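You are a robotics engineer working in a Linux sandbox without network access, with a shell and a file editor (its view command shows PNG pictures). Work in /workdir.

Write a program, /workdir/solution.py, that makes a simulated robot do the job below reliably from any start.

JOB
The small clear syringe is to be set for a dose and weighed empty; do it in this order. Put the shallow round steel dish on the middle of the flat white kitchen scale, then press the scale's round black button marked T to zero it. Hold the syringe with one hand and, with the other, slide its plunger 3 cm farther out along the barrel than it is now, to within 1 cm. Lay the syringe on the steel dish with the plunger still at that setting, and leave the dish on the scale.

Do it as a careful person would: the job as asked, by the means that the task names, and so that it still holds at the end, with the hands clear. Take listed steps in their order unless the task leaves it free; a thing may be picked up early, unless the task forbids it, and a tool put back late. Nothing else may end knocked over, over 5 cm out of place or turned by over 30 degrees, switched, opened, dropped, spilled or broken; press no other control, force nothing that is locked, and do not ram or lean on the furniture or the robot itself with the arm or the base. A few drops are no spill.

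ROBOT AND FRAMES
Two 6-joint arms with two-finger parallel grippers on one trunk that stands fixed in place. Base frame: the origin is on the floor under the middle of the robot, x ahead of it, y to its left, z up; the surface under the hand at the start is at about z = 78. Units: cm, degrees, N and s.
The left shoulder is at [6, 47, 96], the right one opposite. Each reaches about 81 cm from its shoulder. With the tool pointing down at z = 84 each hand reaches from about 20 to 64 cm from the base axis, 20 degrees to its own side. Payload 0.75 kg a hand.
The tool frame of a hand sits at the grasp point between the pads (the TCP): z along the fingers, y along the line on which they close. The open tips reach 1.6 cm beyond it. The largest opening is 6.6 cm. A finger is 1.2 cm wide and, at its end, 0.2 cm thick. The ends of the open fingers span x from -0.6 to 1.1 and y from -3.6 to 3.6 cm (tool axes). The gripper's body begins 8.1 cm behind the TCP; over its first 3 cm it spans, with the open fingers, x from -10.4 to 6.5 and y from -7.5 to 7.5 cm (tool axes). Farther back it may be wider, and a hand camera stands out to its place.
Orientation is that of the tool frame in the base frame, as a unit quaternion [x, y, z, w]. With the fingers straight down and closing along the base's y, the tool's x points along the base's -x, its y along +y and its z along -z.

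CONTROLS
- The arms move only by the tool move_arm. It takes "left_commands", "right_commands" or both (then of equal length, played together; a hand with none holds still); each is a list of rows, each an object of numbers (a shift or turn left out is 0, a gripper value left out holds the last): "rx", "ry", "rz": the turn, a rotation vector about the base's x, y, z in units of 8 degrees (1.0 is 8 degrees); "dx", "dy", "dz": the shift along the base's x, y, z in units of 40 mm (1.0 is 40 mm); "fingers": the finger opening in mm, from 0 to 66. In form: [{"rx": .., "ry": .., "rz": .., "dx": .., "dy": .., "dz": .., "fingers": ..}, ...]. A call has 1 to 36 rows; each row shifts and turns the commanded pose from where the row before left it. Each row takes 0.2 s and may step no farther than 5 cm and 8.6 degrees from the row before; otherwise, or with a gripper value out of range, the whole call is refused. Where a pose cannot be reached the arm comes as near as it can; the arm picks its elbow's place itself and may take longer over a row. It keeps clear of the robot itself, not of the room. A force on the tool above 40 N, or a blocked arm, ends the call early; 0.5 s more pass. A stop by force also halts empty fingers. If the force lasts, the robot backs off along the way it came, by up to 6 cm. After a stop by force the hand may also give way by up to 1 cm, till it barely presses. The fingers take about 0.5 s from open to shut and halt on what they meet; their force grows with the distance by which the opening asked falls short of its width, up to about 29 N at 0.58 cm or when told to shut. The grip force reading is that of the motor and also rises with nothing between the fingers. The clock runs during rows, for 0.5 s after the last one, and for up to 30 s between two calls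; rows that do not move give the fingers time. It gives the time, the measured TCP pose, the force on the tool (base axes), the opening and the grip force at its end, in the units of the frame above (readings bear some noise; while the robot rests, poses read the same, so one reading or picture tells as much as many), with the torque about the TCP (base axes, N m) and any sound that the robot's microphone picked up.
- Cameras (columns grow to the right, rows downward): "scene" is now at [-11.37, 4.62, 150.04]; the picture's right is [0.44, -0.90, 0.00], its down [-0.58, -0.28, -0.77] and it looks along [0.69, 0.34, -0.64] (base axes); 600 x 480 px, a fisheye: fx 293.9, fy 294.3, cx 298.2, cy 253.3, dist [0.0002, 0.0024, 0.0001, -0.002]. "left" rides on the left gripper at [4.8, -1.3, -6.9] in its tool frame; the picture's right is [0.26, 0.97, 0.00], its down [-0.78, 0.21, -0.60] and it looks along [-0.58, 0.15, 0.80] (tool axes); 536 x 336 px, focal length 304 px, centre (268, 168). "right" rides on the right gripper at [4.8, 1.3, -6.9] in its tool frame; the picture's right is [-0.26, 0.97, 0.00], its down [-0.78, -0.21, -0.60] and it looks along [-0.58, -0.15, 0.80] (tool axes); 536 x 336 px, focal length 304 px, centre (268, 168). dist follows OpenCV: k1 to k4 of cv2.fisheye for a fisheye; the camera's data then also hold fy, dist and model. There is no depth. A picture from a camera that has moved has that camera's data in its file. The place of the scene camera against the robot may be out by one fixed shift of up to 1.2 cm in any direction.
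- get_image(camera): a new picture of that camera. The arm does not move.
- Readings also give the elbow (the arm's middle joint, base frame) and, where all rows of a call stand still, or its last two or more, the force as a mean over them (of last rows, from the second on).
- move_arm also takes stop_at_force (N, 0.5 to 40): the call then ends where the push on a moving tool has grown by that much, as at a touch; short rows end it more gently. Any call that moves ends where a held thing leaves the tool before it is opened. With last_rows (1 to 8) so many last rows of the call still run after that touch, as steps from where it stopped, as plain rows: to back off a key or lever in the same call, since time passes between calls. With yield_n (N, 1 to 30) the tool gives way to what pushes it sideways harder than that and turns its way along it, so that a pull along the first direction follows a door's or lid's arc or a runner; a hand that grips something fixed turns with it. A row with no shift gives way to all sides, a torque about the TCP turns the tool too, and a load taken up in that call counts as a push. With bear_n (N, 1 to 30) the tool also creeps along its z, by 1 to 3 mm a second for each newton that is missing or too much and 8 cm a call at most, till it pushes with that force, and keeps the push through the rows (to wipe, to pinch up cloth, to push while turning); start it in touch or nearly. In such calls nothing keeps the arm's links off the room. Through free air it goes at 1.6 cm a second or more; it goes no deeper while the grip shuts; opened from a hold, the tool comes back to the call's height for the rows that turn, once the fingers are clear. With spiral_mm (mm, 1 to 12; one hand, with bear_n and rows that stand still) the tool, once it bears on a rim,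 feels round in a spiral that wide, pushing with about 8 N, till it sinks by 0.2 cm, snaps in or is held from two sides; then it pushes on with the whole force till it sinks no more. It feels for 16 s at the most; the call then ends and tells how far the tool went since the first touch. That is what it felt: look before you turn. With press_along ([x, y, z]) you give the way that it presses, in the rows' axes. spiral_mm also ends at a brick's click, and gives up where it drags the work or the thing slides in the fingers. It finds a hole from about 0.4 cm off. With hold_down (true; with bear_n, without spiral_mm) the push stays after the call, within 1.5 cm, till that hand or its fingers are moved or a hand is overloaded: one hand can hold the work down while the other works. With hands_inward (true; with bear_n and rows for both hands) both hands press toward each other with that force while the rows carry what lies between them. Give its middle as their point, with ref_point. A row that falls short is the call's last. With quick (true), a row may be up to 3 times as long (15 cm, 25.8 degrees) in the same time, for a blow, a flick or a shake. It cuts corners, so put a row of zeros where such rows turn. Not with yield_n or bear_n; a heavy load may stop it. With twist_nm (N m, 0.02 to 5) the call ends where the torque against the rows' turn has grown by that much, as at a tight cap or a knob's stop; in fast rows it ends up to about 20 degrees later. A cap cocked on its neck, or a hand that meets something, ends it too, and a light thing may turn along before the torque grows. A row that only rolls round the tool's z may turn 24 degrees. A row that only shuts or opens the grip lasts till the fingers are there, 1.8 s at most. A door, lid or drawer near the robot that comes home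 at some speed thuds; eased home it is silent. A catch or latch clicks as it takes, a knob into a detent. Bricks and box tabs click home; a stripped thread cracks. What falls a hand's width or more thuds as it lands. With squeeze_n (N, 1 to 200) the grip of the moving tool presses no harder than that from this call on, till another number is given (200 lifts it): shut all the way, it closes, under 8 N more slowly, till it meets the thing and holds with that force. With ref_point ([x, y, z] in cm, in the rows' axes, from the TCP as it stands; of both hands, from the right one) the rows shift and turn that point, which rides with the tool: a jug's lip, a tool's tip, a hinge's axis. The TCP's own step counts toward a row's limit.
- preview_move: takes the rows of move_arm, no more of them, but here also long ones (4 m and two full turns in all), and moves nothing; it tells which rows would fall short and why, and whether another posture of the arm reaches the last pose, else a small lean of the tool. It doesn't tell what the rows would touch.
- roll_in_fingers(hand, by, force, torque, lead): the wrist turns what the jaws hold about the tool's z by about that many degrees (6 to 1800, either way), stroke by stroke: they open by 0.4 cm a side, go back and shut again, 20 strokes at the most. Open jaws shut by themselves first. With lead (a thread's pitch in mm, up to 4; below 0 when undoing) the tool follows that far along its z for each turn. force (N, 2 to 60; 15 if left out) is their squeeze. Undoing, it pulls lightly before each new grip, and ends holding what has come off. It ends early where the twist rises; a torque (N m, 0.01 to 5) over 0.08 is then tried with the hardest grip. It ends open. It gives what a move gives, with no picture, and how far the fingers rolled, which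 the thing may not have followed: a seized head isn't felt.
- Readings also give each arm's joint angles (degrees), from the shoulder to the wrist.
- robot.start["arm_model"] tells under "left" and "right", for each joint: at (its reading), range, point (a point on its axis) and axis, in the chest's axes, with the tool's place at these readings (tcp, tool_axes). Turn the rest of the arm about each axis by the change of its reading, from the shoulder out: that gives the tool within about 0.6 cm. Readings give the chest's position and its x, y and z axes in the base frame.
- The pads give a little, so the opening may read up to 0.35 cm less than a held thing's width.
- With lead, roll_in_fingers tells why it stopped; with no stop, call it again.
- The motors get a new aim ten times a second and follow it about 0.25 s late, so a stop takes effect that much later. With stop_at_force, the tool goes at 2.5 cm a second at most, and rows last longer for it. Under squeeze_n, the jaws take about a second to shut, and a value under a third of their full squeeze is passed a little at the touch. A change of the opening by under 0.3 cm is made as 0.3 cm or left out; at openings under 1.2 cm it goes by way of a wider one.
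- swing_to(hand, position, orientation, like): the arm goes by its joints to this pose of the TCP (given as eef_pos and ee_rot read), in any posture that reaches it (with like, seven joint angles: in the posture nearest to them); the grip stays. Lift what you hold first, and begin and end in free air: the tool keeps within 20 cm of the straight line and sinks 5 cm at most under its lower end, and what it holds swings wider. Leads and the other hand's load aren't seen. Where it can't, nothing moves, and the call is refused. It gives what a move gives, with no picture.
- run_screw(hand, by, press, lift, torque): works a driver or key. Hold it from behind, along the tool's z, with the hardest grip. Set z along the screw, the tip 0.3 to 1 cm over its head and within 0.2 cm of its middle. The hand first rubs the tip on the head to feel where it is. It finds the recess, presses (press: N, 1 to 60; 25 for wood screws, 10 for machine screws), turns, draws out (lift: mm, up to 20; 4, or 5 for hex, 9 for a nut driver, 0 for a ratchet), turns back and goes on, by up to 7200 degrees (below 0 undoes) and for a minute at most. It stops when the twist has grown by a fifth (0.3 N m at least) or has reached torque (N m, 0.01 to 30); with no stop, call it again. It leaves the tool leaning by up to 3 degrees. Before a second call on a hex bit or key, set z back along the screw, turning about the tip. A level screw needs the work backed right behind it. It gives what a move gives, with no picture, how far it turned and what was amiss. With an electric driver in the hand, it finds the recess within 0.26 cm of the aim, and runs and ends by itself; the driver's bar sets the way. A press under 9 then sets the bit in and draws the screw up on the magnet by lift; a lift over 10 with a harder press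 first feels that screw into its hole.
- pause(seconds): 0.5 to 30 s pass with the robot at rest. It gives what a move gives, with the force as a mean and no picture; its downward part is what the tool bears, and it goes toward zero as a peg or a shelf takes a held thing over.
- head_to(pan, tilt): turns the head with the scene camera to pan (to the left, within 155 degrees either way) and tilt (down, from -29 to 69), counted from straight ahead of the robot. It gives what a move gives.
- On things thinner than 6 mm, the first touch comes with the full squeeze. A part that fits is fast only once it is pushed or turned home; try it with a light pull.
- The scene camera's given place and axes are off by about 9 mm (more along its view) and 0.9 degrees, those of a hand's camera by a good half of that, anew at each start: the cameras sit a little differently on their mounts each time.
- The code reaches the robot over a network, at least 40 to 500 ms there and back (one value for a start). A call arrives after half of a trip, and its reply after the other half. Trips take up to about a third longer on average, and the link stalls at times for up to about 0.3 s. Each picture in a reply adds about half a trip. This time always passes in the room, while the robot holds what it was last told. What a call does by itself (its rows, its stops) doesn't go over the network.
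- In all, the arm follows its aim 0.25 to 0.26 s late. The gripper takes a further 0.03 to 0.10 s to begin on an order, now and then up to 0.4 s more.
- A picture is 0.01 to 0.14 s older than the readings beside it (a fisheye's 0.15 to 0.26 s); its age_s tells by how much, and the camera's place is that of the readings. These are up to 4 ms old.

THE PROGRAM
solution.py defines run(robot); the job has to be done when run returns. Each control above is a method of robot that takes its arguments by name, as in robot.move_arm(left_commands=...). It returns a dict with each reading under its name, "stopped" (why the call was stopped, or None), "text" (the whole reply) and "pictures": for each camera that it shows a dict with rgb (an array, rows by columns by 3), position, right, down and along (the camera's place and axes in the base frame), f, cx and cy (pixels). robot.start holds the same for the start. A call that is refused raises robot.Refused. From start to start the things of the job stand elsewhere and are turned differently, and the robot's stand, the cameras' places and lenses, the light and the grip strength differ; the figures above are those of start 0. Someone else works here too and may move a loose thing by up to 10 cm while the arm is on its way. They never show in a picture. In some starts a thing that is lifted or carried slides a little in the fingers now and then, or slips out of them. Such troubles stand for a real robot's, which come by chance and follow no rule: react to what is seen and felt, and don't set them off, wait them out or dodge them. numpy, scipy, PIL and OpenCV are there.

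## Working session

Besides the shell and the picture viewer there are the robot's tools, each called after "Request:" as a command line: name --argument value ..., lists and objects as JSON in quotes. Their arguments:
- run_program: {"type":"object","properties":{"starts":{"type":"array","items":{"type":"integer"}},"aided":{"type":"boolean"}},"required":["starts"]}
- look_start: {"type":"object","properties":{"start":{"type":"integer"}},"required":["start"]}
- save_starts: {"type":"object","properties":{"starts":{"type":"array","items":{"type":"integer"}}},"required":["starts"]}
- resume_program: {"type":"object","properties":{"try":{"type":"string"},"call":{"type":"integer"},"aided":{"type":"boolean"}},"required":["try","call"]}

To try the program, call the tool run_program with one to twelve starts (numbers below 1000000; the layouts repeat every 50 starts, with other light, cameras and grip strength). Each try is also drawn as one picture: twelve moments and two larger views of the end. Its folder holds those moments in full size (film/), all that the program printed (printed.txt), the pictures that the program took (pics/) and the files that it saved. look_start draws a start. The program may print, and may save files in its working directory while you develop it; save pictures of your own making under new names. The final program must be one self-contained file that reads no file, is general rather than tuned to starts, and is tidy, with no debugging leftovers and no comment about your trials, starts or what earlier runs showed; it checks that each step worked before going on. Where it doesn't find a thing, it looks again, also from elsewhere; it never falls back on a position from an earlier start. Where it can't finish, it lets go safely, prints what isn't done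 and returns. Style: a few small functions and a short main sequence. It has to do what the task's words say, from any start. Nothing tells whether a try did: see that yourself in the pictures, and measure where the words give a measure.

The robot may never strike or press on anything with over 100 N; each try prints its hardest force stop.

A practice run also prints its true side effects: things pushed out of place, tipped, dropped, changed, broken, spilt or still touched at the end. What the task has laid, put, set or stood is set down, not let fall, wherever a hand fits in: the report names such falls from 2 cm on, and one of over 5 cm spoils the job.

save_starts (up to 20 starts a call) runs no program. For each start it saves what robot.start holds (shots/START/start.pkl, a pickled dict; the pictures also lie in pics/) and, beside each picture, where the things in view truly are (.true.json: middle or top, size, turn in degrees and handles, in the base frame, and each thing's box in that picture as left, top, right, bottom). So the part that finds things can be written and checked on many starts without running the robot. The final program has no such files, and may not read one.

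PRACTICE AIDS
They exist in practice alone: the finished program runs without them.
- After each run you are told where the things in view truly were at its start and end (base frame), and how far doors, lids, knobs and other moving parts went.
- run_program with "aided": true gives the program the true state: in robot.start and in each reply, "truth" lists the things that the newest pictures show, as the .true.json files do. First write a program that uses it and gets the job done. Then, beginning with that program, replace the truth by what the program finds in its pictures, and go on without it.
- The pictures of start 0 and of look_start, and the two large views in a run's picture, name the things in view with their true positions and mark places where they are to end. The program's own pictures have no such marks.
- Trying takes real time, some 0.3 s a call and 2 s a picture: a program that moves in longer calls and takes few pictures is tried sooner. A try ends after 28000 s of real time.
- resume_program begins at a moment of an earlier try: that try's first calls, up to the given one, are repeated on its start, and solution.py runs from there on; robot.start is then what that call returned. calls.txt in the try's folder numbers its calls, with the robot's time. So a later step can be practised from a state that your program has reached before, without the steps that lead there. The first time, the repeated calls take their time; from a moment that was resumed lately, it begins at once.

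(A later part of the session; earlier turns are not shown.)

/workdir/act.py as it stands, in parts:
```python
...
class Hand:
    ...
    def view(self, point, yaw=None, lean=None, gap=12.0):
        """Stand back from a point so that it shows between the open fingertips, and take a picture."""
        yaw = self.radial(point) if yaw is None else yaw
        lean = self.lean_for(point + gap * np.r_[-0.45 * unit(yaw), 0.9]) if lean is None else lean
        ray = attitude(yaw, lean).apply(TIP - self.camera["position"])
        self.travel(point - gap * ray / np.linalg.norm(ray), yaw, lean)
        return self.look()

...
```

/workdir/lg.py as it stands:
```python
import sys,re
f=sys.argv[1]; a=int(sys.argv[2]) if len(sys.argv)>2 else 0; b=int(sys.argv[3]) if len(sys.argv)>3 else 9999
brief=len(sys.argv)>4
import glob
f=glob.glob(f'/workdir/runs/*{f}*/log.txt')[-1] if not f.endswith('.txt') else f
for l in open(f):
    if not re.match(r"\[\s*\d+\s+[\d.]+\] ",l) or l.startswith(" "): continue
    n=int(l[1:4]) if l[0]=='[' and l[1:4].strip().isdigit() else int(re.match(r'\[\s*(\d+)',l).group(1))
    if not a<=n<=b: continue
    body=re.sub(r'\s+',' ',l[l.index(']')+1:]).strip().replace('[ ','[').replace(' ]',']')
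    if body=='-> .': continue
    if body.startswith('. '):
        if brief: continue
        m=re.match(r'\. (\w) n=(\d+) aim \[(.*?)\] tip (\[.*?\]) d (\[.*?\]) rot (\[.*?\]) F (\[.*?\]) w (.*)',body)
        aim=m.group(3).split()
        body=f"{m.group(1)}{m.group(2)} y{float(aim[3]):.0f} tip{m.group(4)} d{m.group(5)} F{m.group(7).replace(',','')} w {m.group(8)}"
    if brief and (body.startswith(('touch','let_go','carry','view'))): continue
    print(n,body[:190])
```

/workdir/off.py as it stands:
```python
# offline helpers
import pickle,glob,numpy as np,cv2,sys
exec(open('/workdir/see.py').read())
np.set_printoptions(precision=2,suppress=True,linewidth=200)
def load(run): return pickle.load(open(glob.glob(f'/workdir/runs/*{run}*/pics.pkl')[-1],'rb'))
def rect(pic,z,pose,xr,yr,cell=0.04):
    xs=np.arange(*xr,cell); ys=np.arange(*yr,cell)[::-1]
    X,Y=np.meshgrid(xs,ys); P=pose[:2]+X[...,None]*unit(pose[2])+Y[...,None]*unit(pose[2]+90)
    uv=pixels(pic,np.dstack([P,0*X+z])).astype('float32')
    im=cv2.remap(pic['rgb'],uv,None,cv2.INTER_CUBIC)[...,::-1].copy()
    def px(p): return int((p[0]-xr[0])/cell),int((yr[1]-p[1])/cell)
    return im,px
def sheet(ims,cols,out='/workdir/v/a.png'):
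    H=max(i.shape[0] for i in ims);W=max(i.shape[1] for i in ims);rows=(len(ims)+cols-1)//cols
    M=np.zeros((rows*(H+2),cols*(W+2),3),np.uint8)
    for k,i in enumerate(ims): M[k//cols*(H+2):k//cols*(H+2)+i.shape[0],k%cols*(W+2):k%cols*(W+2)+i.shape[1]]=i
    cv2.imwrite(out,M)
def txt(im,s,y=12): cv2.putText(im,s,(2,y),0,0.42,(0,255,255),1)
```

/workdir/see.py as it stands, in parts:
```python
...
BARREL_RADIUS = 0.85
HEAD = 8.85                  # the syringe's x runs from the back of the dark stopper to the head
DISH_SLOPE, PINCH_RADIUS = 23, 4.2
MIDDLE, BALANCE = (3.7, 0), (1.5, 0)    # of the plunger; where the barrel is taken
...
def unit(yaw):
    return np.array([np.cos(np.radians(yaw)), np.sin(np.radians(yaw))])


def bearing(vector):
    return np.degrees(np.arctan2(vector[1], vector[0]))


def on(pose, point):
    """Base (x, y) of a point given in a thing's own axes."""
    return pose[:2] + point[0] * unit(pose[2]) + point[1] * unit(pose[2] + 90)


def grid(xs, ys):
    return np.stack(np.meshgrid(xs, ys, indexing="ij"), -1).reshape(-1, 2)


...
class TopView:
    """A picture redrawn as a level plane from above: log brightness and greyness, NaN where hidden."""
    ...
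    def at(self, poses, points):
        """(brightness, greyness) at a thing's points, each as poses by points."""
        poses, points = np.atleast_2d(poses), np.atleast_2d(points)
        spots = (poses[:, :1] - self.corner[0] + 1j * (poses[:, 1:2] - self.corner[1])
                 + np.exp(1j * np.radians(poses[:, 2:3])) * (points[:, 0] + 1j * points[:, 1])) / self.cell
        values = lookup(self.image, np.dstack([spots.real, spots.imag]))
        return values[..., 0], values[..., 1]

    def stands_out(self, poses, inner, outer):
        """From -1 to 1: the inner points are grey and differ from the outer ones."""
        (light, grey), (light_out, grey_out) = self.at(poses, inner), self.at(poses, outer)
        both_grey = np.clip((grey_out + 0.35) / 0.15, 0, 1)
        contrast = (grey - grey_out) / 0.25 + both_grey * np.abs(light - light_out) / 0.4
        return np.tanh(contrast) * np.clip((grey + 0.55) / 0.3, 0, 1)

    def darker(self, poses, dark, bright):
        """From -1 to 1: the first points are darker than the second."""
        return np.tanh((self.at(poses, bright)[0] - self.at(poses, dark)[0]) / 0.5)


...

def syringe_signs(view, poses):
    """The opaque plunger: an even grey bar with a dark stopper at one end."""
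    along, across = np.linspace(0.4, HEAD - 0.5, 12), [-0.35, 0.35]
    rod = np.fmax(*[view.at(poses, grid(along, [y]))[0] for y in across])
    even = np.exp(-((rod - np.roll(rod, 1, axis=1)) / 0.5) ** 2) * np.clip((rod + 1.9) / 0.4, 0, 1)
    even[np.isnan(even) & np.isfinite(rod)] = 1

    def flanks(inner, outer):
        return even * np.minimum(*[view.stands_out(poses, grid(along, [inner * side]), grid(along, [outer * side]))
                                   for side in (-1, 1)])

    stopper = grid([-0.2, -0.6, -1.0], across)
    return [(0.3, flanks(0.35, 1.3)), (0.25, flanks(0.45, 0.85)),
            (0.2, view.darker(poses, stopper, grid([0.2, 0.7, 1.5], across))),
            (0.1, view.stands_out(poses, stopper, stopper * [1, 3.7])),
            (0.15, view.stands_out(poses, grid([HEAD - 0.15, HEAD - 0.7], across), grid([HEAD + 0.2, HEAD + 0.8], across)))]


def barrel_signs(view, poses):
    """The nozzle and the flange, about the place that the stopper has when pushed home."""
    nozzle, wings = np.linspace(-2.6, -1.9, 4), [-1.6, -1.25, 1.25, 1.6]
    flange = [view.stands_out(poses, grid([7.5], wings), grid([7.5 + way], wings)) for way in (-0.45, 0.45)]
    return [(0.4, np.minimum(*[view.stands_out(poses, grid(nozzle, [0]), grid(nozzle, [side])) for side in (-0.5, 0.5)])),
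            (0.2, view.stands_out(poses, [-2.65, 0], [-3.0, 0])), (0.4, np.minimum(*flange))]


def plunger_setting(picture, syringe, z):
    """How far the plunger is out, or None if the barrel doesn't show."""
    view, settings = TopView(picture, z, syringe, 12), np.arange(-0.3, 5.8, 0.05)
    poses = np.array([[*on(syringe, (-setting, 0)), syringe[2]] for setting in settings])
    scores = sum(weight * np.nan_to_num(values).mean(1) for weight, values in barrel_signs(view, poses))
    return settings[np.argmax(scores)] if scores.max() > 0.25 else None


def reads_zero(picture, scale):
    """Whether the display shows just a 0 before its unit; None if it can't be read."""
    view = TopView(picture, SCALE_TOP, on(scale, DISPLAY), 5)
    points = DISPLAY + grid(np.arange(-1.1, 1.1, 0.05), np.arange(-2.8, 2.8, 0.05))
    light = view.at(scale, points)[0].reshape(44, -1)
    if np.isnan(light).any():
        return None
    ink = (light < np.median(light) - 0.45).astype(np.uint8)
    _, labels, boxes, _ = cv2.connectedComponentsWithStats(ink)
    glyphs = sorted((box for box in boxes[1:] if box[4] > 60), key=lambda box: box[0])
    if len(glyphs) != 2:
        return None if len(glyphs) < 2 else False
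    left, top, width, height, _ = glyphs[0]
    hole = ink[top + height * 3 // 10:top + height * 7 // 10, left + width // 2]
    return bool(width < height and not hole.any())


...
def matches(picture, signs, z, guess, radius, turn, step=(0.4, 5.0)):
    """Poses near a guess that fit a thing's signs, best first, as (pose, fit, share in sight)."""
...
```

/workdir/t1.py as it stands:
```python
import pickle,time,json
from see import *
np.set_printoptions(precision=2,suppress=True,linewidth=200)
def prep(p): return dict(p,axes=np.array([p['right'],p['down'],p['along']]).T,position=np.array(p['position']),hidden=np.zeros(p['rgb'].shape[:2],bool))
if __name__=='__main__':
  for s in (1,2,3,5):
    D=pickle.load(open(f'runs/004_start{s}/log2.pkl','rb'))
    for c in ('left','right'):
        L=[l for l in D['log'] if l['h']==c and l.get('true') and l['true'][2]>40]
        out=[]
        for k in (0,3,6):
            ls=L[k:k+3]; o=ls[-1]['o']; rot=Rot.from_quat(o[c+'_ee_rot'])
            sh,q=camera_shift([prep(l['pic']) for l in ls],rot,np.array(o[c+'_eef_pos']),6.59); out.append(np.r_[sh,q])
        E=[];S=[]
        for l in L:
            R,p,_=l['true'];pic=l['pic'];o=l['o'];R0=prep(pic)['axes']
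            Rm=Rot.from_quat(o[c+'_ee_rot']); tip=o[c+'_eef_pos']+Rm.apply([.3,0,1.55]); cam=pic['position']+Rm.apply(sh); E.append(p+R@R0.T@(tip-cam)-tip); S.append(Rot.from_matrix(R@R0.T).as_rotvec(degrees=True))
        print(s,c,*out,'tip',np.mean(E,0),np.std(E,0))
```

```bash
cd /workdir && python3 lg.py 008_start6 0 999 b | grep -n "slide_plunger\|measure\|plunger_setting" ; N=$(python3 lg.py 008_start6 0 999 b | grep slide_plunger | head -1 | cut -d' ' -f1); python3 lg.py 008_start6 $((N-1)) $((N+52)) | cut -c1-140 | grep -v "screw dish\|tare button"
```

```text
83:133 measure .
85:135 plunger_setting . [30.55 -6.47 -89.88] 78.85
90:135 slide_plunger . 3.00
115:180 measure .
117:184 plunger_setting . [29.92 -9.48 -92.39] 78.85
122:184 slide_plunger . 1.05
147:228 measure .
149:232 plunger_setting . [29.74 -10.85 -97.04] 78.85
154:232 slide_plunger . -1.25
179:279 measure .
181:284 plunger_setting . [29.28 -9.49 -100.27] 78.85
217:326 plunger_setting . [38.6 14.85 -101.05] 82.90
134 r26 y-90 tip[31.15 -7.84 90.71] d[-0.08 0.01 0.97] F[-0.1 -0.4 5.9] w 6.54 0.1
135 matches syringe_signs z=78.85 [([30.55, -6.47, -89.88], 0.97, 1.0), ([30.56, -6.47, -89.88], 0.97, 1.0), ([30.74, -4.31, -92.41], 0.64, 
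135 plunger_setting . [30.55 -6.47 -89.88] 78.85
135 -> 1.00
135 -> 1.00
135 truth syringe [30.2, -7.7, 78.8] -89.0
135 truth syringe plunger [30.2, -11.2, 78.9] None
135 slide_plunger . 3.00
136 r6 y-90 tip[31.31 -23.72 89.72] d[0.04 0.13 -0.02] F[12.1 6.8 -4.6] w 6.54 0.1
136 grip_syringe . left -0.30 90.12 [0.05 -22.]
137 l17 y90 tip[30.33 -5.53 88.05] d[-0.22 0.64 0.05] F[-7.8 15.2 0.1] w 6.6 0.0
138 l2 y90 tip[30.63 -6.06 83.18] d[0.08 0.11 0.68] F[2.4 -2.8 5.1] w 6.6 0.0
138 confirm left [30.55 -6.47 -89.88] syringe_signs 78.85 12 0.50
139 matches syringe_signs z=78.85 [([30.02, -6.51, -84.77], 0.98, 0.58), ([30.32, -6.44, -90.07], 0.96, 0.58), ([32.05, -7.8, -85.0], 0.1, 0
139 -> [30.02 -6.51 -84.77]
139 truth syringe [30.2, -7.7, 78.8] -89.0
139 truth syringe plunger [30.2, -11.2, 78.9] None
139 grip left [29.99 -6.44] 78.00 3.80 (0.80, 2.10)
140 l3 y90 tip[30.59 -6.03 82.96] d[0.03 0.14 0.46] F[-1.6 3.3 3.9] w 3.81 0.2
140 touch left [29.99 -6.44 78.22] doubt=1.30
141 l2 y90 tip[30.13 -6.36 81.9] d[0.17 0.22 0.6] F[1.6 -1.9 5.4] w 3.81 0.0
142 l2 y90 tip[30.05 -6.42 80.73] d[0.22 0.24 0.63] F[2.3 -2.7 6.0] w 3.81 0.1
143 l2 y90 tip[29.96 -6.49 79.59] d[0.19 0.18 0.69] F[3.5 -3.3 5.6] w 3.81 0.1
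144 l2 y90 tip[29.95 -6.45 79.28] d[0.16 0.2 0.63] F[1.7 -4.0 5.9] w 3.81 0.1
145 l2 y90 tip[29.89 -6.38 78.89] d[0.08 0.27 0.49] F[1.1 1.8 4.3] w 3.81 0.0
146 l2 y90 tip[29.88 -6.41 78.7] d[0.03 0.26 0.55] F[0.6 -0.4 5.0] w 3.81 0.2
147 l2 y90 tip[29.87 -6.4 78.4] d[-0.02 0.29 0.5] F[-1.1 2.3 5.5] w 3.81 0.0
148 l2 y90 tip[29.98 -6.49 78.27] d[0.04 0.21 0.62] F[-1.5 3.4 7.6] w 3.81 0.1
149 l2 y90 tip[29.99 -6.5 78.27] d[0.05 0.2 0.87] F[-1.1 2.8 10.5] w 3.81 0.2
150 l2 y90 tip[29.97 -6.5 78.27] d[0.03 0.2 0.1] F[-2.0 3.8 2.1] w 3.79 0.1
150 -> 78.27
151 l3 y90 tip[29.79 -6.45 78.25] d[-0.15 0.25 0.08] F[1.7 -3.6 1.9] w 1.56 17.8
151 -> 0.20
151 -> 0.20
151 grip_syringe . right 8.65 -89.88 [-0.06 30.]
152 r3 y-90 tip[30.56 -15.64 88.7] d[-0.25 -0.52 0.7] F[-8.9 -7.5 3.0] w 6.54 0.0
153 r2 y-90 tip[30.84 -15.22 83.71] d[0.03 -0.09 1.21] F[1.3 1.4 6.5] w 6.54 0.0
153 confirm right [30.02 -6.51 -84.77] syringe_signs 78.85 12 0.50
154 matches syringe_signs z=78.85 [([30.46, -6.87, -91.79], 0.97, 0.52), ([29.93, -6.86, -87.68], 0.88, 0.52)] 0.1s
154 -> [30.46 -6.87 -91.79]
154 truth syringe [29.6, -7.8, 78.8] -90.0
154 truth syringe plunger [29.6, -11.2, 78.9] None
154 grip right [30.18 -15.2] 78.00 3.80 (0.80, 2.10)
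155 r3 y-90 tip[30.77 -15.26 83.4] d[-0.04 -0.13 0.9] F[-3.6 -2.3 3.6] w 3.76 0.0
155 touch right [30.18 -15.2 78.3] doubt=1.30
156 r2 y-90 tip[30.34 -15.17 82.45] d[0.12 -0.1 1.15] F[3.0 -0.2 6.6] w 3.76 0.0
157 r2 y-90 tip[30.21 -15.16 81.21] d[0.15 -0.06 1.11] F[1.8 0.2 5.7] w 3.76 0.0
158 r2 y-90 tip[30.17 -15.13 79.96] d[0.13 0.01 1.06] F[2.1 -0.1 6.0] w 3.76 0.1
159 r1 y-90 tip[30.1 -15.19 79.65] d[0.05 0.02 1.11] F[1.8 1.6 6.1] w 3.76 0.1
160 r2 y-90 tip[30.1 -15.18 79.37] d[0.01 0.03 1.08] F[-1.3 -0.6 6.2] w 3.76 0.1
161 r2 y-90 tip[30.1 -15.2 79.16] d[-0.02 0.02 1.12] F[0.3 -0.2 5.8] w 3.76 0.1
162 r2 y-90 tip[30.07 -15.26 78.9] d[-0.09 -0.05 1.11] F[-2.9 -1.1 6.6] w 3.76 0.1
163 r2 y-90 tip[30.06 -15.22 78.65] d[-0.14 -0.03 1.11] F[-1.5 -2.1 5.4] w 3.76 0.1
164 r2 y-90 tip[30.09 -15.26 78.49] d[-0.17 -0.08 1.2] F[-6.0 -4.2 9.3] w 3.72 0.1
165 r2 y-90 tip[30.14 -15.22 78.48] d[-0.12 -0.04 1.44] F[-7.3 -8.2 14.5] w 3.67 0.1
166 r4 y-90 tip[29.93 -15.41 78.54] d[-0.32 -0.23 0.15] F[2.1 4.4 -5.8] w 3.77 0.2
166 -> 78.48
167 r3 y-90 tip[30.01 -15.56 78.52] d[-0.24 -0.38 0.13] F[4.2 4.0 -0.1] w 1.56 17.7
167 -> 0.34
167 -> 0.34
168 r1 y-90 tip[29.83 -15.77 78.63] d[-0.42 -0.59 -0.57] F[6.4 6.6 -14.1] w 1.56 18.4
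169 r3 y-90 tip[29.9 -16.11 78.72] d[-0.44 -0.13 -0.18] F[8.6 11.1 -11.1] w 1.56 17.9
170 r3 y-90 tip[29.96 -16.86 78.61] d[-0.38 -0.08 0.06] F[8.9 9.9 -6.8] w 1.56 18.1
171 r3 y-90 tip[29.96 -17.67 78.39] d[-0.34 -0.09 0.1] F[8.8 10.1 -9.0] w 1.56 18.2
172 r3 y-90 tip[29.95 -18.44 78.33] d[-0.31 -0.06 0.09] F[8.4 8.8 -8.4] w 1.56 18.9
173 r1 y-90 tip[29.95 -18.62 78.31] d[-0.28 -0.12 0.09] F[8.7 9.0 -9.2] w 1.56 18.5
173 let_go right
174 r3 y-90 tip[29.95 -18.82 78.31] d[-0.28 -0.32 0.09] F[5.0 4.8 -7.4] w 3.77 0.0
175 r6 y-90 tip[29.85 -18.94 85.75] d[-0.38 -0.44 -0.47] F[0.7 0.3 -11.1] w 3.77 0.1
176 r3 y-90 tip[29.89 -18.91 86.01] d[-0.34 -0.4 -0.22] F[5.1 1.4 -7.3] w 6.56 0.1
177 r3 y-90 tip[29.9 -26.35 86.51] d[-0.09 0.15 0.29] F[12.0 6.1 -6.9] w 6.56 0.0
177 let_go left
178 l3 y90 tip[29.91 -6.38 78.2] d[-0.03 0.32 0.08] F[-3.4 5.8 1.3] w 3.76 0.1
179 l6 y90 tip[29.71 -5.96 83.85] d[-0.23 0.74 -2.27] F[0.2 -1.0 -8.8] w 3.76 0.0
180 l3 y90 tip[29.68 -6.02 84.01] d[-0.26 0.68 -2.11] F[1.4 -0.8 -7.5] w 6.54 0.0
180 measure .
181 l1 y90 tip[29.74 -6.12 86.66] d[-0.2 0.58 -2.34] F[1.5 0.0 -7.6] w 6.54 0.1
182 l17 y0 tip[29.17 34.53 99.35] d[0.17 -0.47 0.35] F[10.5 -6.0 2.1] w 6.54 0.0
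182 view right [30.33 -10.87 78.85] -91.79 [0.94 29.99] 11
183 r6 y-92 tip[31.46 -11.84 90.35] d[-0.33 -0.49 0.6] F[-9.1 -8.7 0.2] w 6.56 0.2
184 matches syringe_signs z=78.85 [([29.92, -9.48, -92.39], 0.95, 1.0), ([29.92, -9.49, -92.58], 0.95, 1.0), ([30.06, -4.95, -89.85], 0.63, 
184 plunger_setting . [29.92 -9.48 -92.39] 78.85
184 -> 2.95
184 -> 2.95
184 truth syringe [29.5, -7.8, 78.8] -92.0
184 truth syringe plunger [29.3, -14.3, 78.9] None
184 slide_plunger . 1.05
185 r6 y-92 tip[31.09 -27.31 89.97] d[-0.03 0.02 0.23] F[12.7 5.4 -4.4] w 6.56 0.1
185 grip_syringe . left -0.30 87.61 [-0.92 -21.98]
186 l16 y88 tip[29.82 -8.71 88.14] d[-0.11 0.47 0.14] F[-8.6 18.2 -1.1] w 6.54 0.0
187 l2 y88 tip[29.97 -9.06 83.19] d[0.04 0.12 0.69] F[2.1 -3.1 5.5] w 6.54 0.1
187 confirm left [29.92 -9.48 -92.39] syringe_signs 78.85 12 0.50
```

```bash
cd /workdir && python3 lg.py 008_start5 0 999 b | grep  "dish\|SETB" | cut -c1-130; for s in 2 7; do python3 lg.py 008_start$s 0 999 b | grep -B12 -m1 "SETB" | cut -c1-130; done
```

```text
16 place_dish .
22 find_dish .
26 matches dish_signs z=80.35 [([40.55, -6.71, 0.0], 0.76, 1.0), ([40.15, -7.42, 0.0], 0.64, 1.0), ([38.78, -6.62, 0.0], 0.63, 1.0
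28 matches dish_signs z=80.35 [([39.58, -5.52, 0.0], 0.87, 1.0), ([37.99, -4.15, 0.0], 0.54, 0.9), ([38.13, -5.9, 0.0], 0.48, 1.0)
28 truth screw dish [39.6, -5.4, 79.2] -178.0
28 move_dish . left [45.58 10.72]
30 confirm left [39.58 -5.52 0.] dish_signs 80.35 0 0.40
31 matches dish_signs z=80.35 [([38.84, -5.88, 0.0], 0.85, 0.52), ([38.32, -4.47, 0.0], 0.57, 0.59), ([39.98, -4.44, 0.0], 0.42, 0
31 truth screw dish [39.6, -5.4, 79.2] -178.0
66 find_dish .
68 matches dish_signs z=82.15 [([46.0, 11.71, 0.0], 0.87, 1.0), ([44.49, 12.37, 0.0], 0.52, 1.0), ([46.05, 13.16, 0.0], 0.52, 0.92
68 truth screw dish [45.8, 11.7, 81.0] -162.0
72 truth screw dish [45.8, 11.7, 81.0] -162.0
103 truth screw dish [45.8, 11.7, 81.0] -162.0
143 truth screw dish [45.8, 11.7, 81.0] -162.0
159 truth screw dish [45.8, 11.7, 81.0] -162.0
189 place_dish .
192 find_dish .
194 matches dish_signs z=82.15 [([46.18, 11.7, 0.0], 0.9, 1.0), ([44.57, 12.39, 0.0], 0.53, 1.0), ([46.3, 13.12, 0.0], 0.52, 0.98)
194 truth screw dish [45.8, 11.7, 81.0] -162.0
194 move_dish . left [45.71 10.54]
196 confirm left [46.18 11.7 0.] dish_signs 82.15 0 0.40
197 matches dish_signs z=82.15 [([45.53, 11.23, 0.0], 0.9, 0.56), ([45.53, 11.23, 0.0], 0.9, 0.56), ([44.45, 12.79, 0.0], 0.37, 0.
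197 truth screw dish [45.8, 11.7, 81.0] -162.0
228 find_dish .
230 matches dish_signs z=82.15 [([45.9, 11.77, 0.0], 0.86, 1.0), ([44.31, 12.27, 0.0], 0.51, 1.0), ([45.69, 13.27, 0.0], 0.5, 0.95
230 truth screw dish [45.9, 11.6, 81.0] -158.0
233 truth screw dish [45.9, 11.6, 81.0] -158.0
252 confirm left [45.9 11.77 0.] dish_signs 82.15 0 0.30
253 matches dish_signs z=82.15 [([45.34, 11.61, 0.0], 0.74, 0.43), ([46.91, 11.89, 0.0], 0.53, 0.4)] 0.1s
253 truth screw dish [45.9, 11.6, 81.0] -158.0
271 matches dish_signs z=82.15 [([45.85, 11.95, 0.0], 0.82, 1.0), ([45.41, 10.64, 0.0], 0.51, 1.0), ([44.39, 12.21, 0.0], 0.42, 1.
28 -> left
28 truth screw dish [31.3, -4.0, 79.2] -180.0
28 move_dish . left [44.96 15.41]
30 confirm left [31.03 -4.19 0.] dish_signs 80.35 0 0.40
31 matches dish_signs z=80.35 [([32.29, -3.98, 0.0], 0.53, 0.61), ([32.8, -4.64, 0.0], 0.45, 0.56), ([30.21, -3.13, 0.0], 0.19, 0.
31 -> [32.29 -3.98 0.]
31 truth screw dish [35.3, -2.6, 79.2] -178.0
31 truth syringe [41.2, -15.5, 78.8] 110.0
31 truth syringe plunger [40.1, -12.3, 78.9] None
31 truth kitchen scale tare button [39.5, 25.6, 79.9] None
31 grip left [30.36 -0.25] 78.00 3.20 (0.12, 0.80)
43 -> 78.94
44 SETBACK the left hand didn't close on the thing
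28 -> left
28 truth screw dish [25.5, -11.3, 79.2] -91.0
28 move_dish . left [40.06 10.6]
30 confirm left [25.69 -10.41 0.] dish_signs 80.35 0 0.40
31 matches dish_signs z=80.35 [([25.71, -10.81, 0.0], 0.74, 0.52), ([23.41, -9.72, 0.0], 0.53, 0.53), ([27.33, -9.41, 0.0], 0.25, 
31 -> [25.71 -10.81 0.]
31 truth screw dish [26.0, -12.4, 79.2] -91.0
31 truth syringe [38.9, -12.6, 78.8] -115.0
31 truth syringe plunger [37.4, -15.7, 78.9] None
31 truth kitchen scale tare button [34.5, 20.6, 79.9] None
31 grip left [24.36 -6.83] 78.00 3.20 (0.12, 0.80)
46 -> 78.25
47 SETBACK the left hand didn't close on the thingException ignored on flushing sys.stdout:
BrokenPipeError: [Errno 32] Broken pipe
Exception ignored on flushing sys.stdout:
BrokenPipeError: [Errno 32] Broken pipe
```

```bash
cd /workdir && cat > t5.py <<'EOF'
from off import *
ims=[]
for run in sys.argv[1:]:
  for e in load(run):
    if e['signs']=='syringe_signs' and e['args'][1] in (4,3):
        pose=e['found'][0][0]; z=e['z']; T=e['truth']
        true=np.hypot(*(np.array(T['syringe']['centre'])-T['syringe plunger']['centre'])[:2])-2.45 if T else -1
        im,px=rect(e['pic'],z,pose,(-9,10),(-2.6,2.6),0.036)
        s=plunger_setting(e['pic'],pose,z)
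        for x in (0,HEAD): cv2.line(im,px((x,2.6)),px((x,2.0)),(0,255,0))
        if s is not None:
            for x in (-2.75-s,7.5-s): cv2.line(im,px((x,-2.6)),px((x,-2.0)),(0,0,255))
        txt(im,f"{run[-6:]} {e['call']} true {true:.2f} got {s if s is None else round(s,2)} fit {e['found'][0][1]:.2f}"); ims.append(im)
sheet(ims,3)
EOF
python3 t5.py 008_start2 008_start3 008_start4 008_start5 008_start6 008_start7
```

```text
(no output)
```

View /workdir/v/a.png

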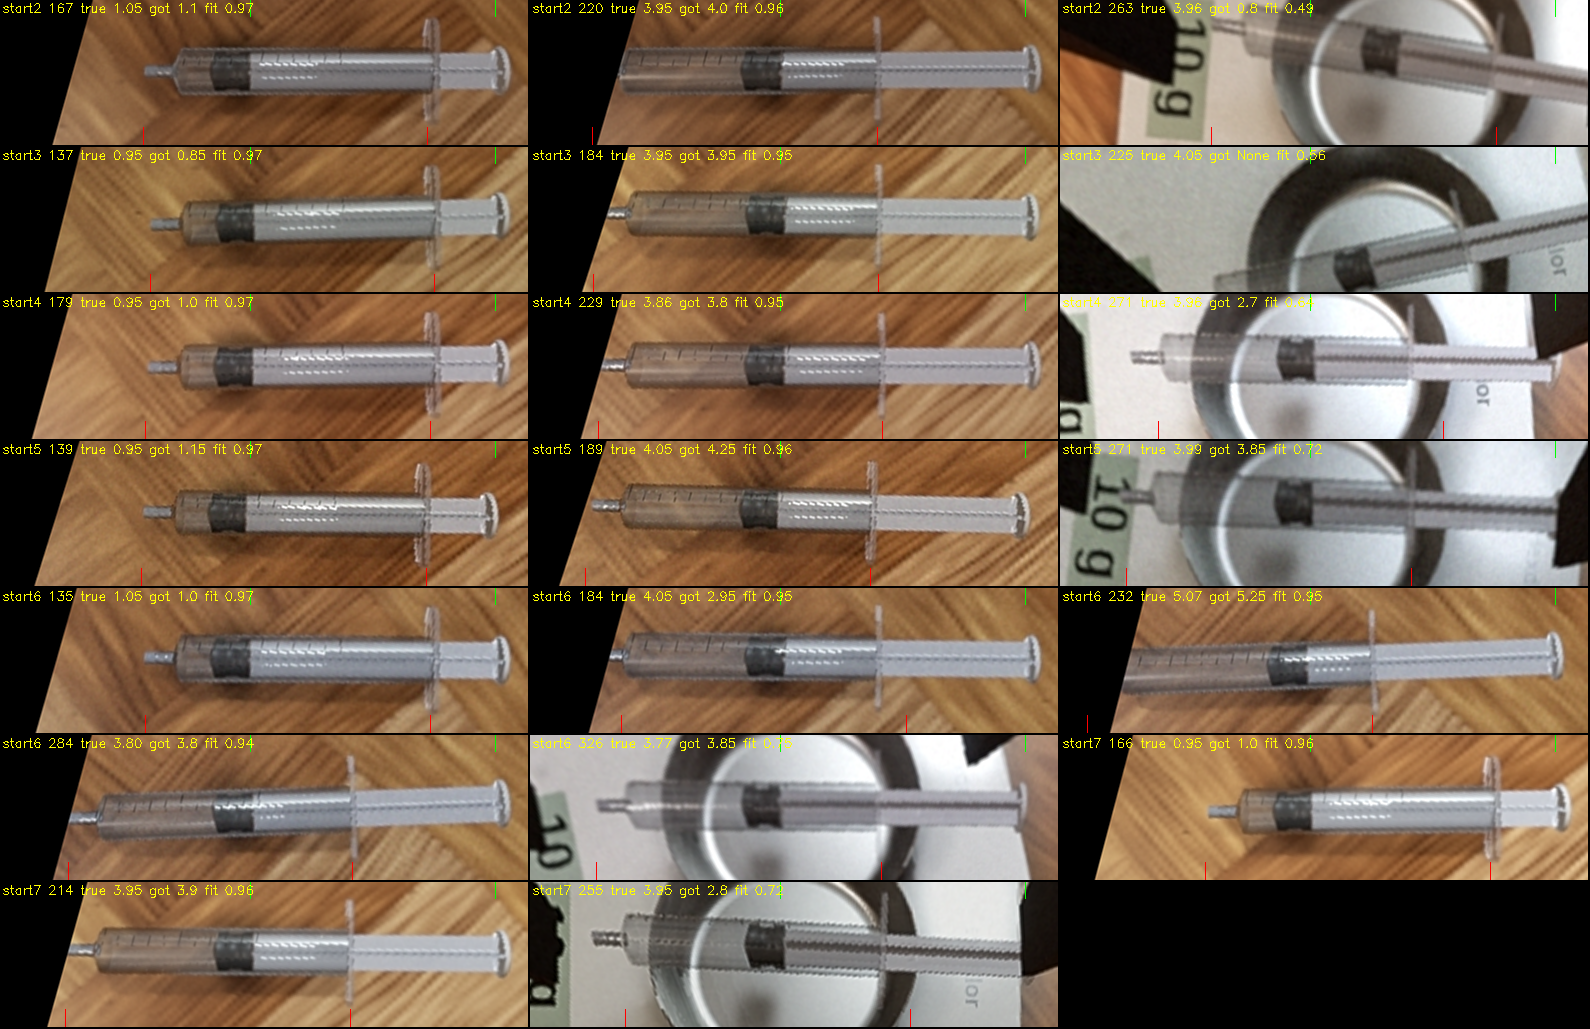

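```bash
cd /workdir && cat > t6.py <<'EOF'
from off import *
def truth_pose(T):
    c=np.array(T['syringe']['centre']); p=np.array(T['syringe plunger']['centre']); yaw=bearing(p-c)
    return np.r_[p[:2]-4.85*unit(yaw),yaw]
def laid_signs(view, poses):
    along = np.linspace(0.4, HEAD - 0.5, 12)
    stopper = grid([-0.25, -0.65, -1.05], [-0.4, 0.4])
    def edge(side):
        return np.tanh(np.abs(view.at(poses, grid(along, [0.5*side]))[0] - view.at(poses, grid(along, [1.05*side]))[0]) / 0.2)
    return [(0.2, view.darker(poses, stopper, grid([0.25, 0.7, 1.2], [-0.4, 0.4]))),
            (0.2, view.darker(poses, stopper, grid([-1.6, -2.0, -2.4], [-0.4, 0.4]))),
            (0.2, view.darker(poses, stopper, stopper * [1, 3.2])), (0.2, edge(1)), (0.2, edge(-1))]
ims=[]
for run in sys.argv[1:]:
  for e in load(run):
    if e['signs']=='syringe_signs' and e['z']>80:
        tp=truth_pose(e['truth']); z=e['z']; view=TopView(e['pic'],z,tp,15)
        for sg in (syringe_signs,laid_signs):
            f=matches(e['pic'],sg,z,tp,5,180,(0.4,6))
            print(run,sg.__name__,[(np.round(p-tp,1).tolist(),round(float(a),2)) for p,a,b in f[:4]],[round(float(np.nanmean(v)),2) for w,v in sg(view,f[0][0])])
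        im,px=rect(e['pic'],z,f[0][0],(-9,11),(-6,6),0.04); cv2.circle(im,px((0,0)),2,(0,255,0)); cv2.circle(im,px((HEAD,0)),2,(0,255,0)); ims.append(im)
sheet(ims,3)
EOF
python3 t6.py 008_start2 008_start3 008_start4 008_start5 008_start6 008_start7
```

```text
008_start2 syringe_signs [([0.8, -3.4, -184.6], 0.49), ([0.8, -3.4, 175.4], 0.49), ([-3.7, -3.0, 144.1], 0.48), ([1.5, 2.1, -5.9], 0.49)] [0.51, 0.45, 0.91, 0.42, 0.03]
008_start2 laid_signs [([-0.1, -0.0, -2.2], 0.91), ([1.2, -3.6, -182.1], 0.81), ([1.2, -3.6, 177.9], 0.81), ([-3.8, -2.5, 154.5], 0.78)] [0.91, 0.92, 0.95, 0.92, 0.82]
008_start3 syringe_signs [([2.0, 1.7, -14.0], 0.56), ([-0.4, 0.2, -0.9], 0.63), ([1.2, -3.1, -183.0], 0.52), ([-3.5, -2.7, 143.3], 0.52)] [0.58, 0.35, 0.88, 0.46, 0.48]
008_start3 laid_signs [([-0.1, 0.1, -3.1], 0.91), ([0.9, -3.4, 174.0], 0.86), ([2.4, -2.0, -154.0], 0.82), ([-3.0, -3.1, 114.4], 0.81)] [0.95, 0.93, 0.98, 0.9, 0.8]
008_start4 syringe_signs [([-0.5, 0.0, -1.0], 0.64), ([-1.2, 3.0, 8.0], 0.54), ([2.1, 0.0, -24.5], 0.54), ([-4.0, -2.8, 135.7], 0.53)] [0.55, 0.39, 0.82, 0.96, 0.86]
008_start4 laid_signs [([-0.3, -0.0, -3.0], 0.88), ([0.5, -3.6, 174.1], 0.8), ([1.7, -2.7, -161.6], 0.79), ([1.7, 2.0, -6.5], 0.77)] [0.93, 0.92, 0.96, 0.81, 0.78]
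008_start5 syringe_signs [([0.1, 0.1, 0.8], 0.72), ([2.4, 1.9, -15.9], 0.6), ([2.7, -2.2, -168.4], 0.56), ([-3.4, -2.3, 122.5], 0.55)] [0.69, 0.63, 0.76, 0.93, nan]
008_start5 laid_signs [([0.5, 0.0, -2.9], 0.93), ([3.0, -2.0, -164.4], 0.83), ([0.2, 1.4, -168.6], 0.83), ([-3.4, -2.6, 130.0], 0.79)] [0.94, 0.92, 0.97, 0.9, 0.92]
008_start6 syringe_signs [([-0.4, -0.5, 0.2], 0.75), ([-0.6, 2.4, 6.9], 0.57), ([-3.6, -3.5, 141.8], 0.54), ([-1.0, -5.0, -168.5], 0.5)] [0.66, 0.53, 0.92, 0.98, 0.89]
008_start6 laid_signs [([-0.4, -0.6, -1.4], 0.93), ([0.5, -4.3, -181.7], 0.88), ([0.5, -4.3, 178.3], 0.88), ([-3.4, -3.6, 142.8], 0.81)] [0.94, 0.94, 0.98, 0.94, 0.87]
008_start7 syringe_signs [([-0.0, 0.6, 1.4], 0.73), ([2.6, 2.2, -17.1], 0.57), ([-3.2, -2.2, 146.1], 0.56), ([-0.2, -5.0, 173.9], 0.55)] [0.66, 0.57, 0.86, 0.99, nan]
008_start7 laid_signs [([0.3, 0.7, -2.8], 0.91), ([1.9, -2.6, -181.8], 0.82), ([1.9, -2.6, 178.2], 0.82), ([-3.9, -0.9, 147.6], 0.79)] [0.92, 0.92, 0.97, 0.88, 0.85]/workdir/t6.py:20: RuntimeWarning: Mean of empty slice
  print(run,sg.__name__,[(np.round(p-tp,1).tolist(),round(float(a),2)) for p,a,b in f[:4]],[round(float(np.nanmean(v)),2) for w,v in sg(view,f[0][0])])
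```

View /workdir/v/a.png

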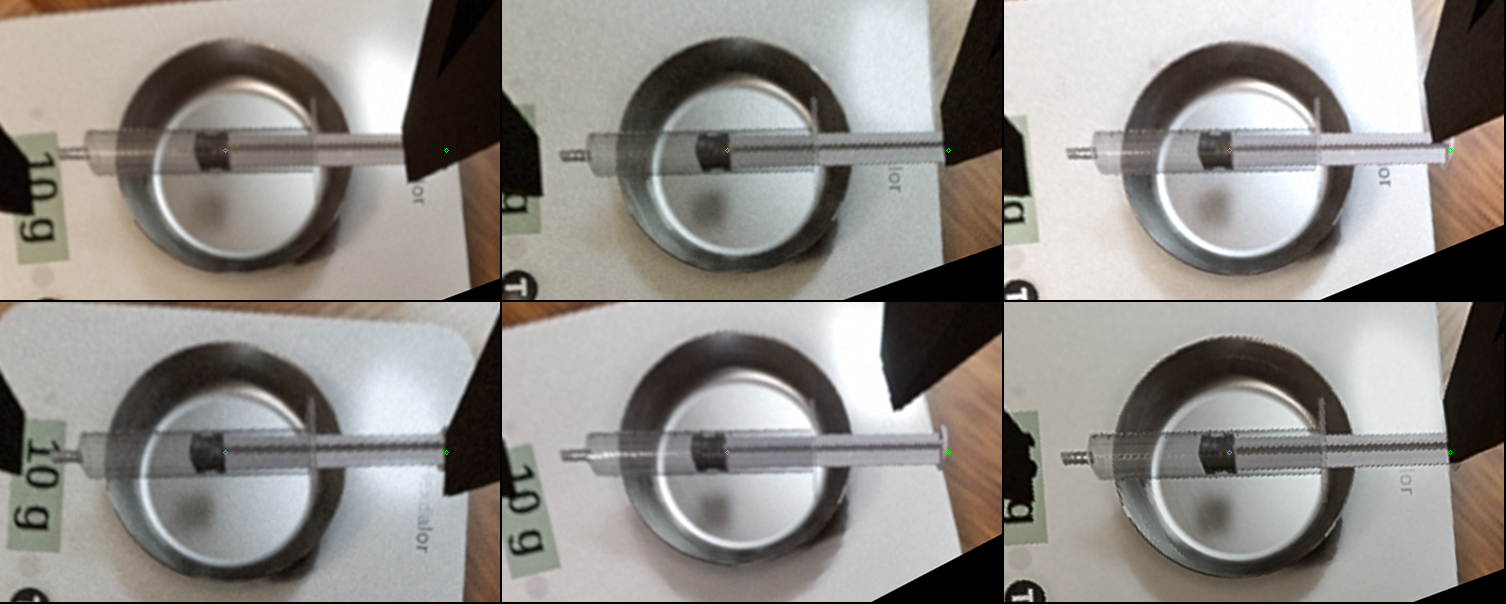

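```bash
cd /workdir && cat t4.py | head -50; python3 - <<'EOF'
s=open('/workdir/see.py').read()
def rep(a,b):
    global s
    assert s.count(a)==1,(a,s.count(a))
    s=s.replace(a,b)
open('/workdir/see_old.py','w').write(s)
rep("HEAD = 8.85  ","HEAD = 9.0   ")
rep('''        contrast = (grey - grey_out) / 0.25 + both_grey * np.abs(light - light_out) / 0.4
''','''        contrast = np.maximum((grey - grey_out) / 0.25, -1 + both_grey) + both_grey * np.abs(light - light_out) / 0.3
''')
rep('''    def darker(self''','''    def greyer(self, poses, grey, brown):
        """From -1 to 1: the first points are greyer than the second."""
        return np.tanh((self.at(poses, grey)[1] - self.at(poses, brown)[1]) / 0.15)

    def darker(self''')
a=s.index('def syringe_signs'); b=s.index('def reads_zero')
s=s[:a]+'''def syringe_signs(view, poses):
    """The opaque plunger: an even grey bar with a dark stopper at one end."""
    along, across = np.linspace(0.4, HEAD - 0.6, 12), [-0.4, 0.4]
    rod = np.fmax(*[view.at(poses, grid(along, [y]))[0] for y in across])
    even = np.exp(-((rod - np.roll(rod, 1, axis=1)) / 0.5) ** 2) * np.clip((rod + 1.9) / 0.4, 0, 1)
    even[np.isnan(even) & np.isfinite(rod)] = 1

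    def flanks(inner, outer):
        return even * np.minimum(*[view.stands_out(poses, grid(along, [inner * side]), grid(along, [outer * side]))
                                   for side in (-1, 1)])

    stopper = grid([-0.2, -0.6, -1.0], across)
    behind = view.darker(poses, stopper, stopper * [-1, 1])
    apart = np.fmin(view.stands_out(poses, stopper, stopper * [1, 3.3]), view.stands_out(poses, stopper, stopper - [1.4, 0]))
    head = view.stands_out(poses, grid([HEAD, HEAD - 0.6], across), grid([HEAD + 0.4, HEAD + 0.9], across))
    return [(0.25, flanks(0.35, 1.3)), (0.25, flanks(0.45, 0.9)), (0.15, behind), (0.2, np.minimum(behind, apart)), (0.15, head)]


def barrel_signs(view, poses):
    """The nozzle, the shoulder and the flange, about the place that the stopper has when pushed home."""
    nozzle, wings = np.linspace(-2.6, -1.9, 4), [-1.6, -1.25, 1.25, 1.6]
    return [(0.3, np.minimum(*[view.greyer(poses, grid(nozzle, [0]), grid(nozzle, [side])) for side in (-0.55, 0.55)])),
            (0.1, view.greyer(poses, [-2.6, 0], [-3.05, 0])),
            (0.2, view.greyer(poses, grid([-1.35], [-0.55, 0.55]), grid([-1.9], [-0.55, 0.55]))),
            (0.4, np.minimum(*[view.greyer(poses, grid([7.5], wings), grid([7.5 + way], wings)) for way in (-0.45, 0.45)]))]


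def plunger_setting(picture, syringe, z):
    """How far the plunger is out, or None if the barrel doesn't show clearly."""
    view, settings = TopView(picture, z, syringe, 12), np.arange(-0.3, 5.8, 0.05)
    poses = np.array([[*on(syringe, (-setting, 0)), syringe[2]] for setting in settings])
    scores = sum(weight * np.nan_to_num(values).mean(1) for weight, values in barrel_signs(view, poses))
    best = settings[np.argmax(scores)]
    return best if scores.max() > 0.15 + max(scores[np.abs(settings - best) > 0.6].max(), 0.2) else None


'''+s[b:]
open('/workdir/see.py','w').write(s)
EOF
cat > t7.py <<'EOF'
from off import *
import off
old={}; exec(open('see_old.py').read(),old)
def truth_pose(T):
    c=np.array(T['syringe']['centre']); p=np.array(T['syringe plunger']['centre']); yaw=bearing(p-c)
    return np.r_[p[:2]-4.85*unit(yaw),yaw]
for run in sys.argv[1:]:
  for e in load(run):
    if e['signs']=='syringe_signs' and e['args'][1]>=3:
        tp=truth_pose(e['truth']); z=e['z']; line=f"{run} {e['call']:3d} z={z:.1f}"
        for ns in (old,vars(off)):
            f=ns['matches'](e['pic'],ns['syringe_signs'],z,np.r_[on(tp,MIDDLE),0],8,180,(0.45,6))
            good=[m for m in f if np.hypot(*(m[0]-tp)[:2])<1.3 and abs((m[0][2]-tp[2]+180)%360-180)<12]; bad=[m for m in f if not any(m is g for g in good)]
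            line+=f" | first {good and good[0] is f[0]} true {good[0][1] if good else 0:.2f} false {max([m[1] for m in bad],default=0):.2f}"
        if good and e['args'][1]==4:
            view, settings = TopView(e['pic'], z, good[0][0], 12), np.arange(-0.3, 5.8, 0.05)
            poses = np.array([[*on(good[0][0], (-s, 0)), good[0][0][2]] for s in settings])
            sc = sum(w * np.nan_to_num(v).mean(1) for w, v in barrel_signs(view, poses)); b=settings[sc.argmax()]
            T=e['truth']; true=np.hypot(*(np.array(T['syringe']['centre'])-T['syringe plunger']['centre'])[:2])-2.45
            line+=f" set {b:.2f} true {true:.2f} sc {sc.max():.2f} next {sc[abs(settings-b)>.6].max():.2f}"
        print(line)
EOF
python3 t7.py 008_start2 008_start3 008_start4 008_start5 008_start6 008_start7
```

```text
from t1 import *
def ang(a): return (a+180)%360-180
def cases():
    SP=pickle.load(open('startposes.pkl','rb'));MT=pickle.load(open('mounts.pkl','rb'))
    for s in (1,2,3,5):
        D=pickle.load(open(f'runs/004_start{s}/log2.pkl','rb')); T={t['name']:t for t in D['truth']}
        for c in ('left','right'):
            L=[l for l in D['log'] if l['h']==c and l.get('true') and l['true'][2]>25]
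            o=L[3]['o']; sh,q=camera_shift([prep(l['pic']) for l in L[:4]],Rot.from_quat(o[c+'_ee_rot']),np.array(o[c+'_eef_pos']),6.59)
            for k,l in enumerate(L):
                o=l['o'];rot=Rot.from_quat(o[c+'_ee_rot']);p=prep(l['pic']);p['position']=p['position']+rot.apply(sh)
                p['hidden']=finger_mask(p,rot,np.array(o[c+'_eef_pos']),6.59);p['axes'],p['position']=l['true'][:2]
                yield (s,c,k),p,T
if __name__=='__main__':
  R={}
  for name,p,T in cases():
    t=T['syringe']
    for n,sg,z,tr,turn,step in (('syr',syringe_signs,78.85,np.r_[t['centre'][:2]-1.4*unit(t['yaw']),t['yaw']],180,(.45,6)),('dish',dish_signs,80.35,np.r_[T['screw dish']['centre'][:2],0],0,(.3,5)),('scale',scale_signs,79.8,np.r_[T['kitchen scale']['centre'][:2],90],180,(1,10))):
        v=TopView(p,z,tr,15); sight=sum(w*np.isfinite(x).mean() for w,x in sg(v,tr))
        if sight<.4 or np.linalg.norm(p['position']-[*tr[:2],z])>32: continue
        m=matches(p,sg,z,tr+[1.3,-1.1,17],7,turn,step); e=m[0][0]-tr; e[2]=ang(e[2])*(turn>0)
        bad=[x[1]*x[2] for x in m if np.linalg.norm(x[0][:2]-tr[:2])>=3]
        R.setdefault(n,[]).append([*e,m[0][1],m[0][2],max(bad+[0])])
        if np.linalg.norm(e[:2])>.45 or m[0][1]<.55: print(name,n,e,np.array(m[0][1:]),round(sight,2))
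  for n,r in R.items(): print(n,len(r),'\n',np.percentile(r,[0,10,50,90,100],axis=0))
008_start2 123 z=78.8 | first True true 0.86 false 0.80 | first True true 0.83 false 0.73
008_start2 125 z=78.8 | first True true 0.86 false 0.80 | first True true 0.87 false 0.71
008_start2 165 z=78.8 | first True true 0.92 false 0.72 | first True true 0.88 false 0.64
008_start2 167 z=78.8 | first True true 0.97 false 0.86 | first True true 0.95 false 0.76 set 1.05 true 1.05 sc 0.98 next -0.04
008_start2 220 z=78.8 | first True true 0.96 false 0.84 | first True true 0.95 false 0.73 set 4.00 true 3.95 sc 0.48 next 0.03
008_start2 263 z=82.9 | first [] true 0.00 false 0.52 | first False true 0.75 false 0.57
008_start3  97 z=78.8 | first True true 0.84 false 0.70 | first True true 0.86 false 0.69
008_start3 135 z=78.8 | first True true 0.94 false 0.71 | first True true 0.87 false 0.65
008_start3 137 z=78.8 | first True true 0.97 false 0.84 | first True true 0.96 false 0.75 set 0.95 true 0.95 sc 0.96 next 0.02
008_start3 184 z=78.8 | first True true 0.95 false 0.79 | first True true 0.95 false 0.72 set 4.05 true 3.95 sc 0.60 next 0.14
008_start3 225 z=82.9 | first False true 0.67 false 0.56 | first True true 0.77 false 0.59
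008_start4  95 z=78.8 | first True true 0.85 false 0.76 | first True true 0.88 false 0.71
008_start4 135 z=78.8 | first True true 0.76 false 0.61 | first True true 0.82 false 0.61
008_start4 177 z=78.8 | first True true 0.93 false 0.73 | first True true 0.86 false 0.63
008_start4 179 z=78.8 | first True true 0.96 false 0.83 | first True true 0.96 false 0.74 set 0.95 true 0.95 sc 0.98 next 0.01
008_start4 229 z=78.8 | first True true 0.95 false 0.81 | first True true 0.96 false 0.71 set 3.90 true 3.86 sc 0.74 next 0.08
008_start4 271 z=82.9 | first True true 0.65 false 0.55 | first True true 0.72 false 0.62
008_start5  94 z=78.8 | first True true 0.81 false 0.62 | first True true 0.80 false 0.72
008_start5  96 z=78.8 | first True true 0.79 false 0.66 | first True true 0.76 false 0.60
008_start5 137 z=78.8 | first True true 0.94 false 0.74 | first True true 0.88 false 0.65
008_start5 139 z=78.8 | first True true 0.97 false 0.82 | first True true 0.96 false 0.75 set 1.00 true 0.95 sc 0.99 next 0.04
008_start5 189 z=78.8 | first True true 0.96 false 0.83 | first True true 0.96 false 0.76 set 3.85 true 4.05 sc 0.88 next 0.30
008_start5 271 z=82.9 | first True true 0.72 false 0.60 | first True true 0.81 false 0.66
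008_start6  92 z=78.8 | first True true 0.85 false 0.74 | first True true 0.86 false 0.71
008_start6 133 z=78.8 | first True true 0.93 false 0.73 | first True true 0.91 false 0.65
008_start6 135 z=78.8 | first True true 0.97 false 0.87 | first True true 0.97 false 0.77 set 1.00 true 1.05 sc 0.98 next 0.06
008_start6 184 z=78.8 | first True true 0.95 false 0.85 | first True true 0.96 false 0.76 set 4.05 true 4.05 sc 0.48 next 0.13
008_start6 232 z=78.8 | first True true 0.95 false 0.84 | first True true 0.96 false 0.74 set 5.10 true 5.07 sc 0.39 next 0.05
008_start6 284 z=78.8 | first True true 0.94 false 0.80 | first True true 0.95 false 0.74 set 3.90 true 3.80 sc 0.80 next 0.05
008_start6 326 z=82.9 | first True true 0.75 false 0.54 | first True true 0.79 false 0.62
008_start7 126 z=78.8 | first True true 0.89 false 0.70 | first True true 0.87 false 0.68
008_start7 164 z=78.8 | first True true 0.92 false 0.73 | first True true 0.86 false 0.62
008_start7 166 z=78.8 | first True true 0.96 false 0.84 | first True true 0.95 false 0.78 set 0.85 true 0.95 sc 0.93 next 0.01
008_start7 214 z=78.8 | first True true 0.96 false 0.82 | first True true 0.96 false 0.85 set 4.15 true 3.95 sc 0.23 next 0.13
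008_start7 255 z=82.9 | first True true 0.69 false 0.56 | first True true 0.79 false 0.60
```

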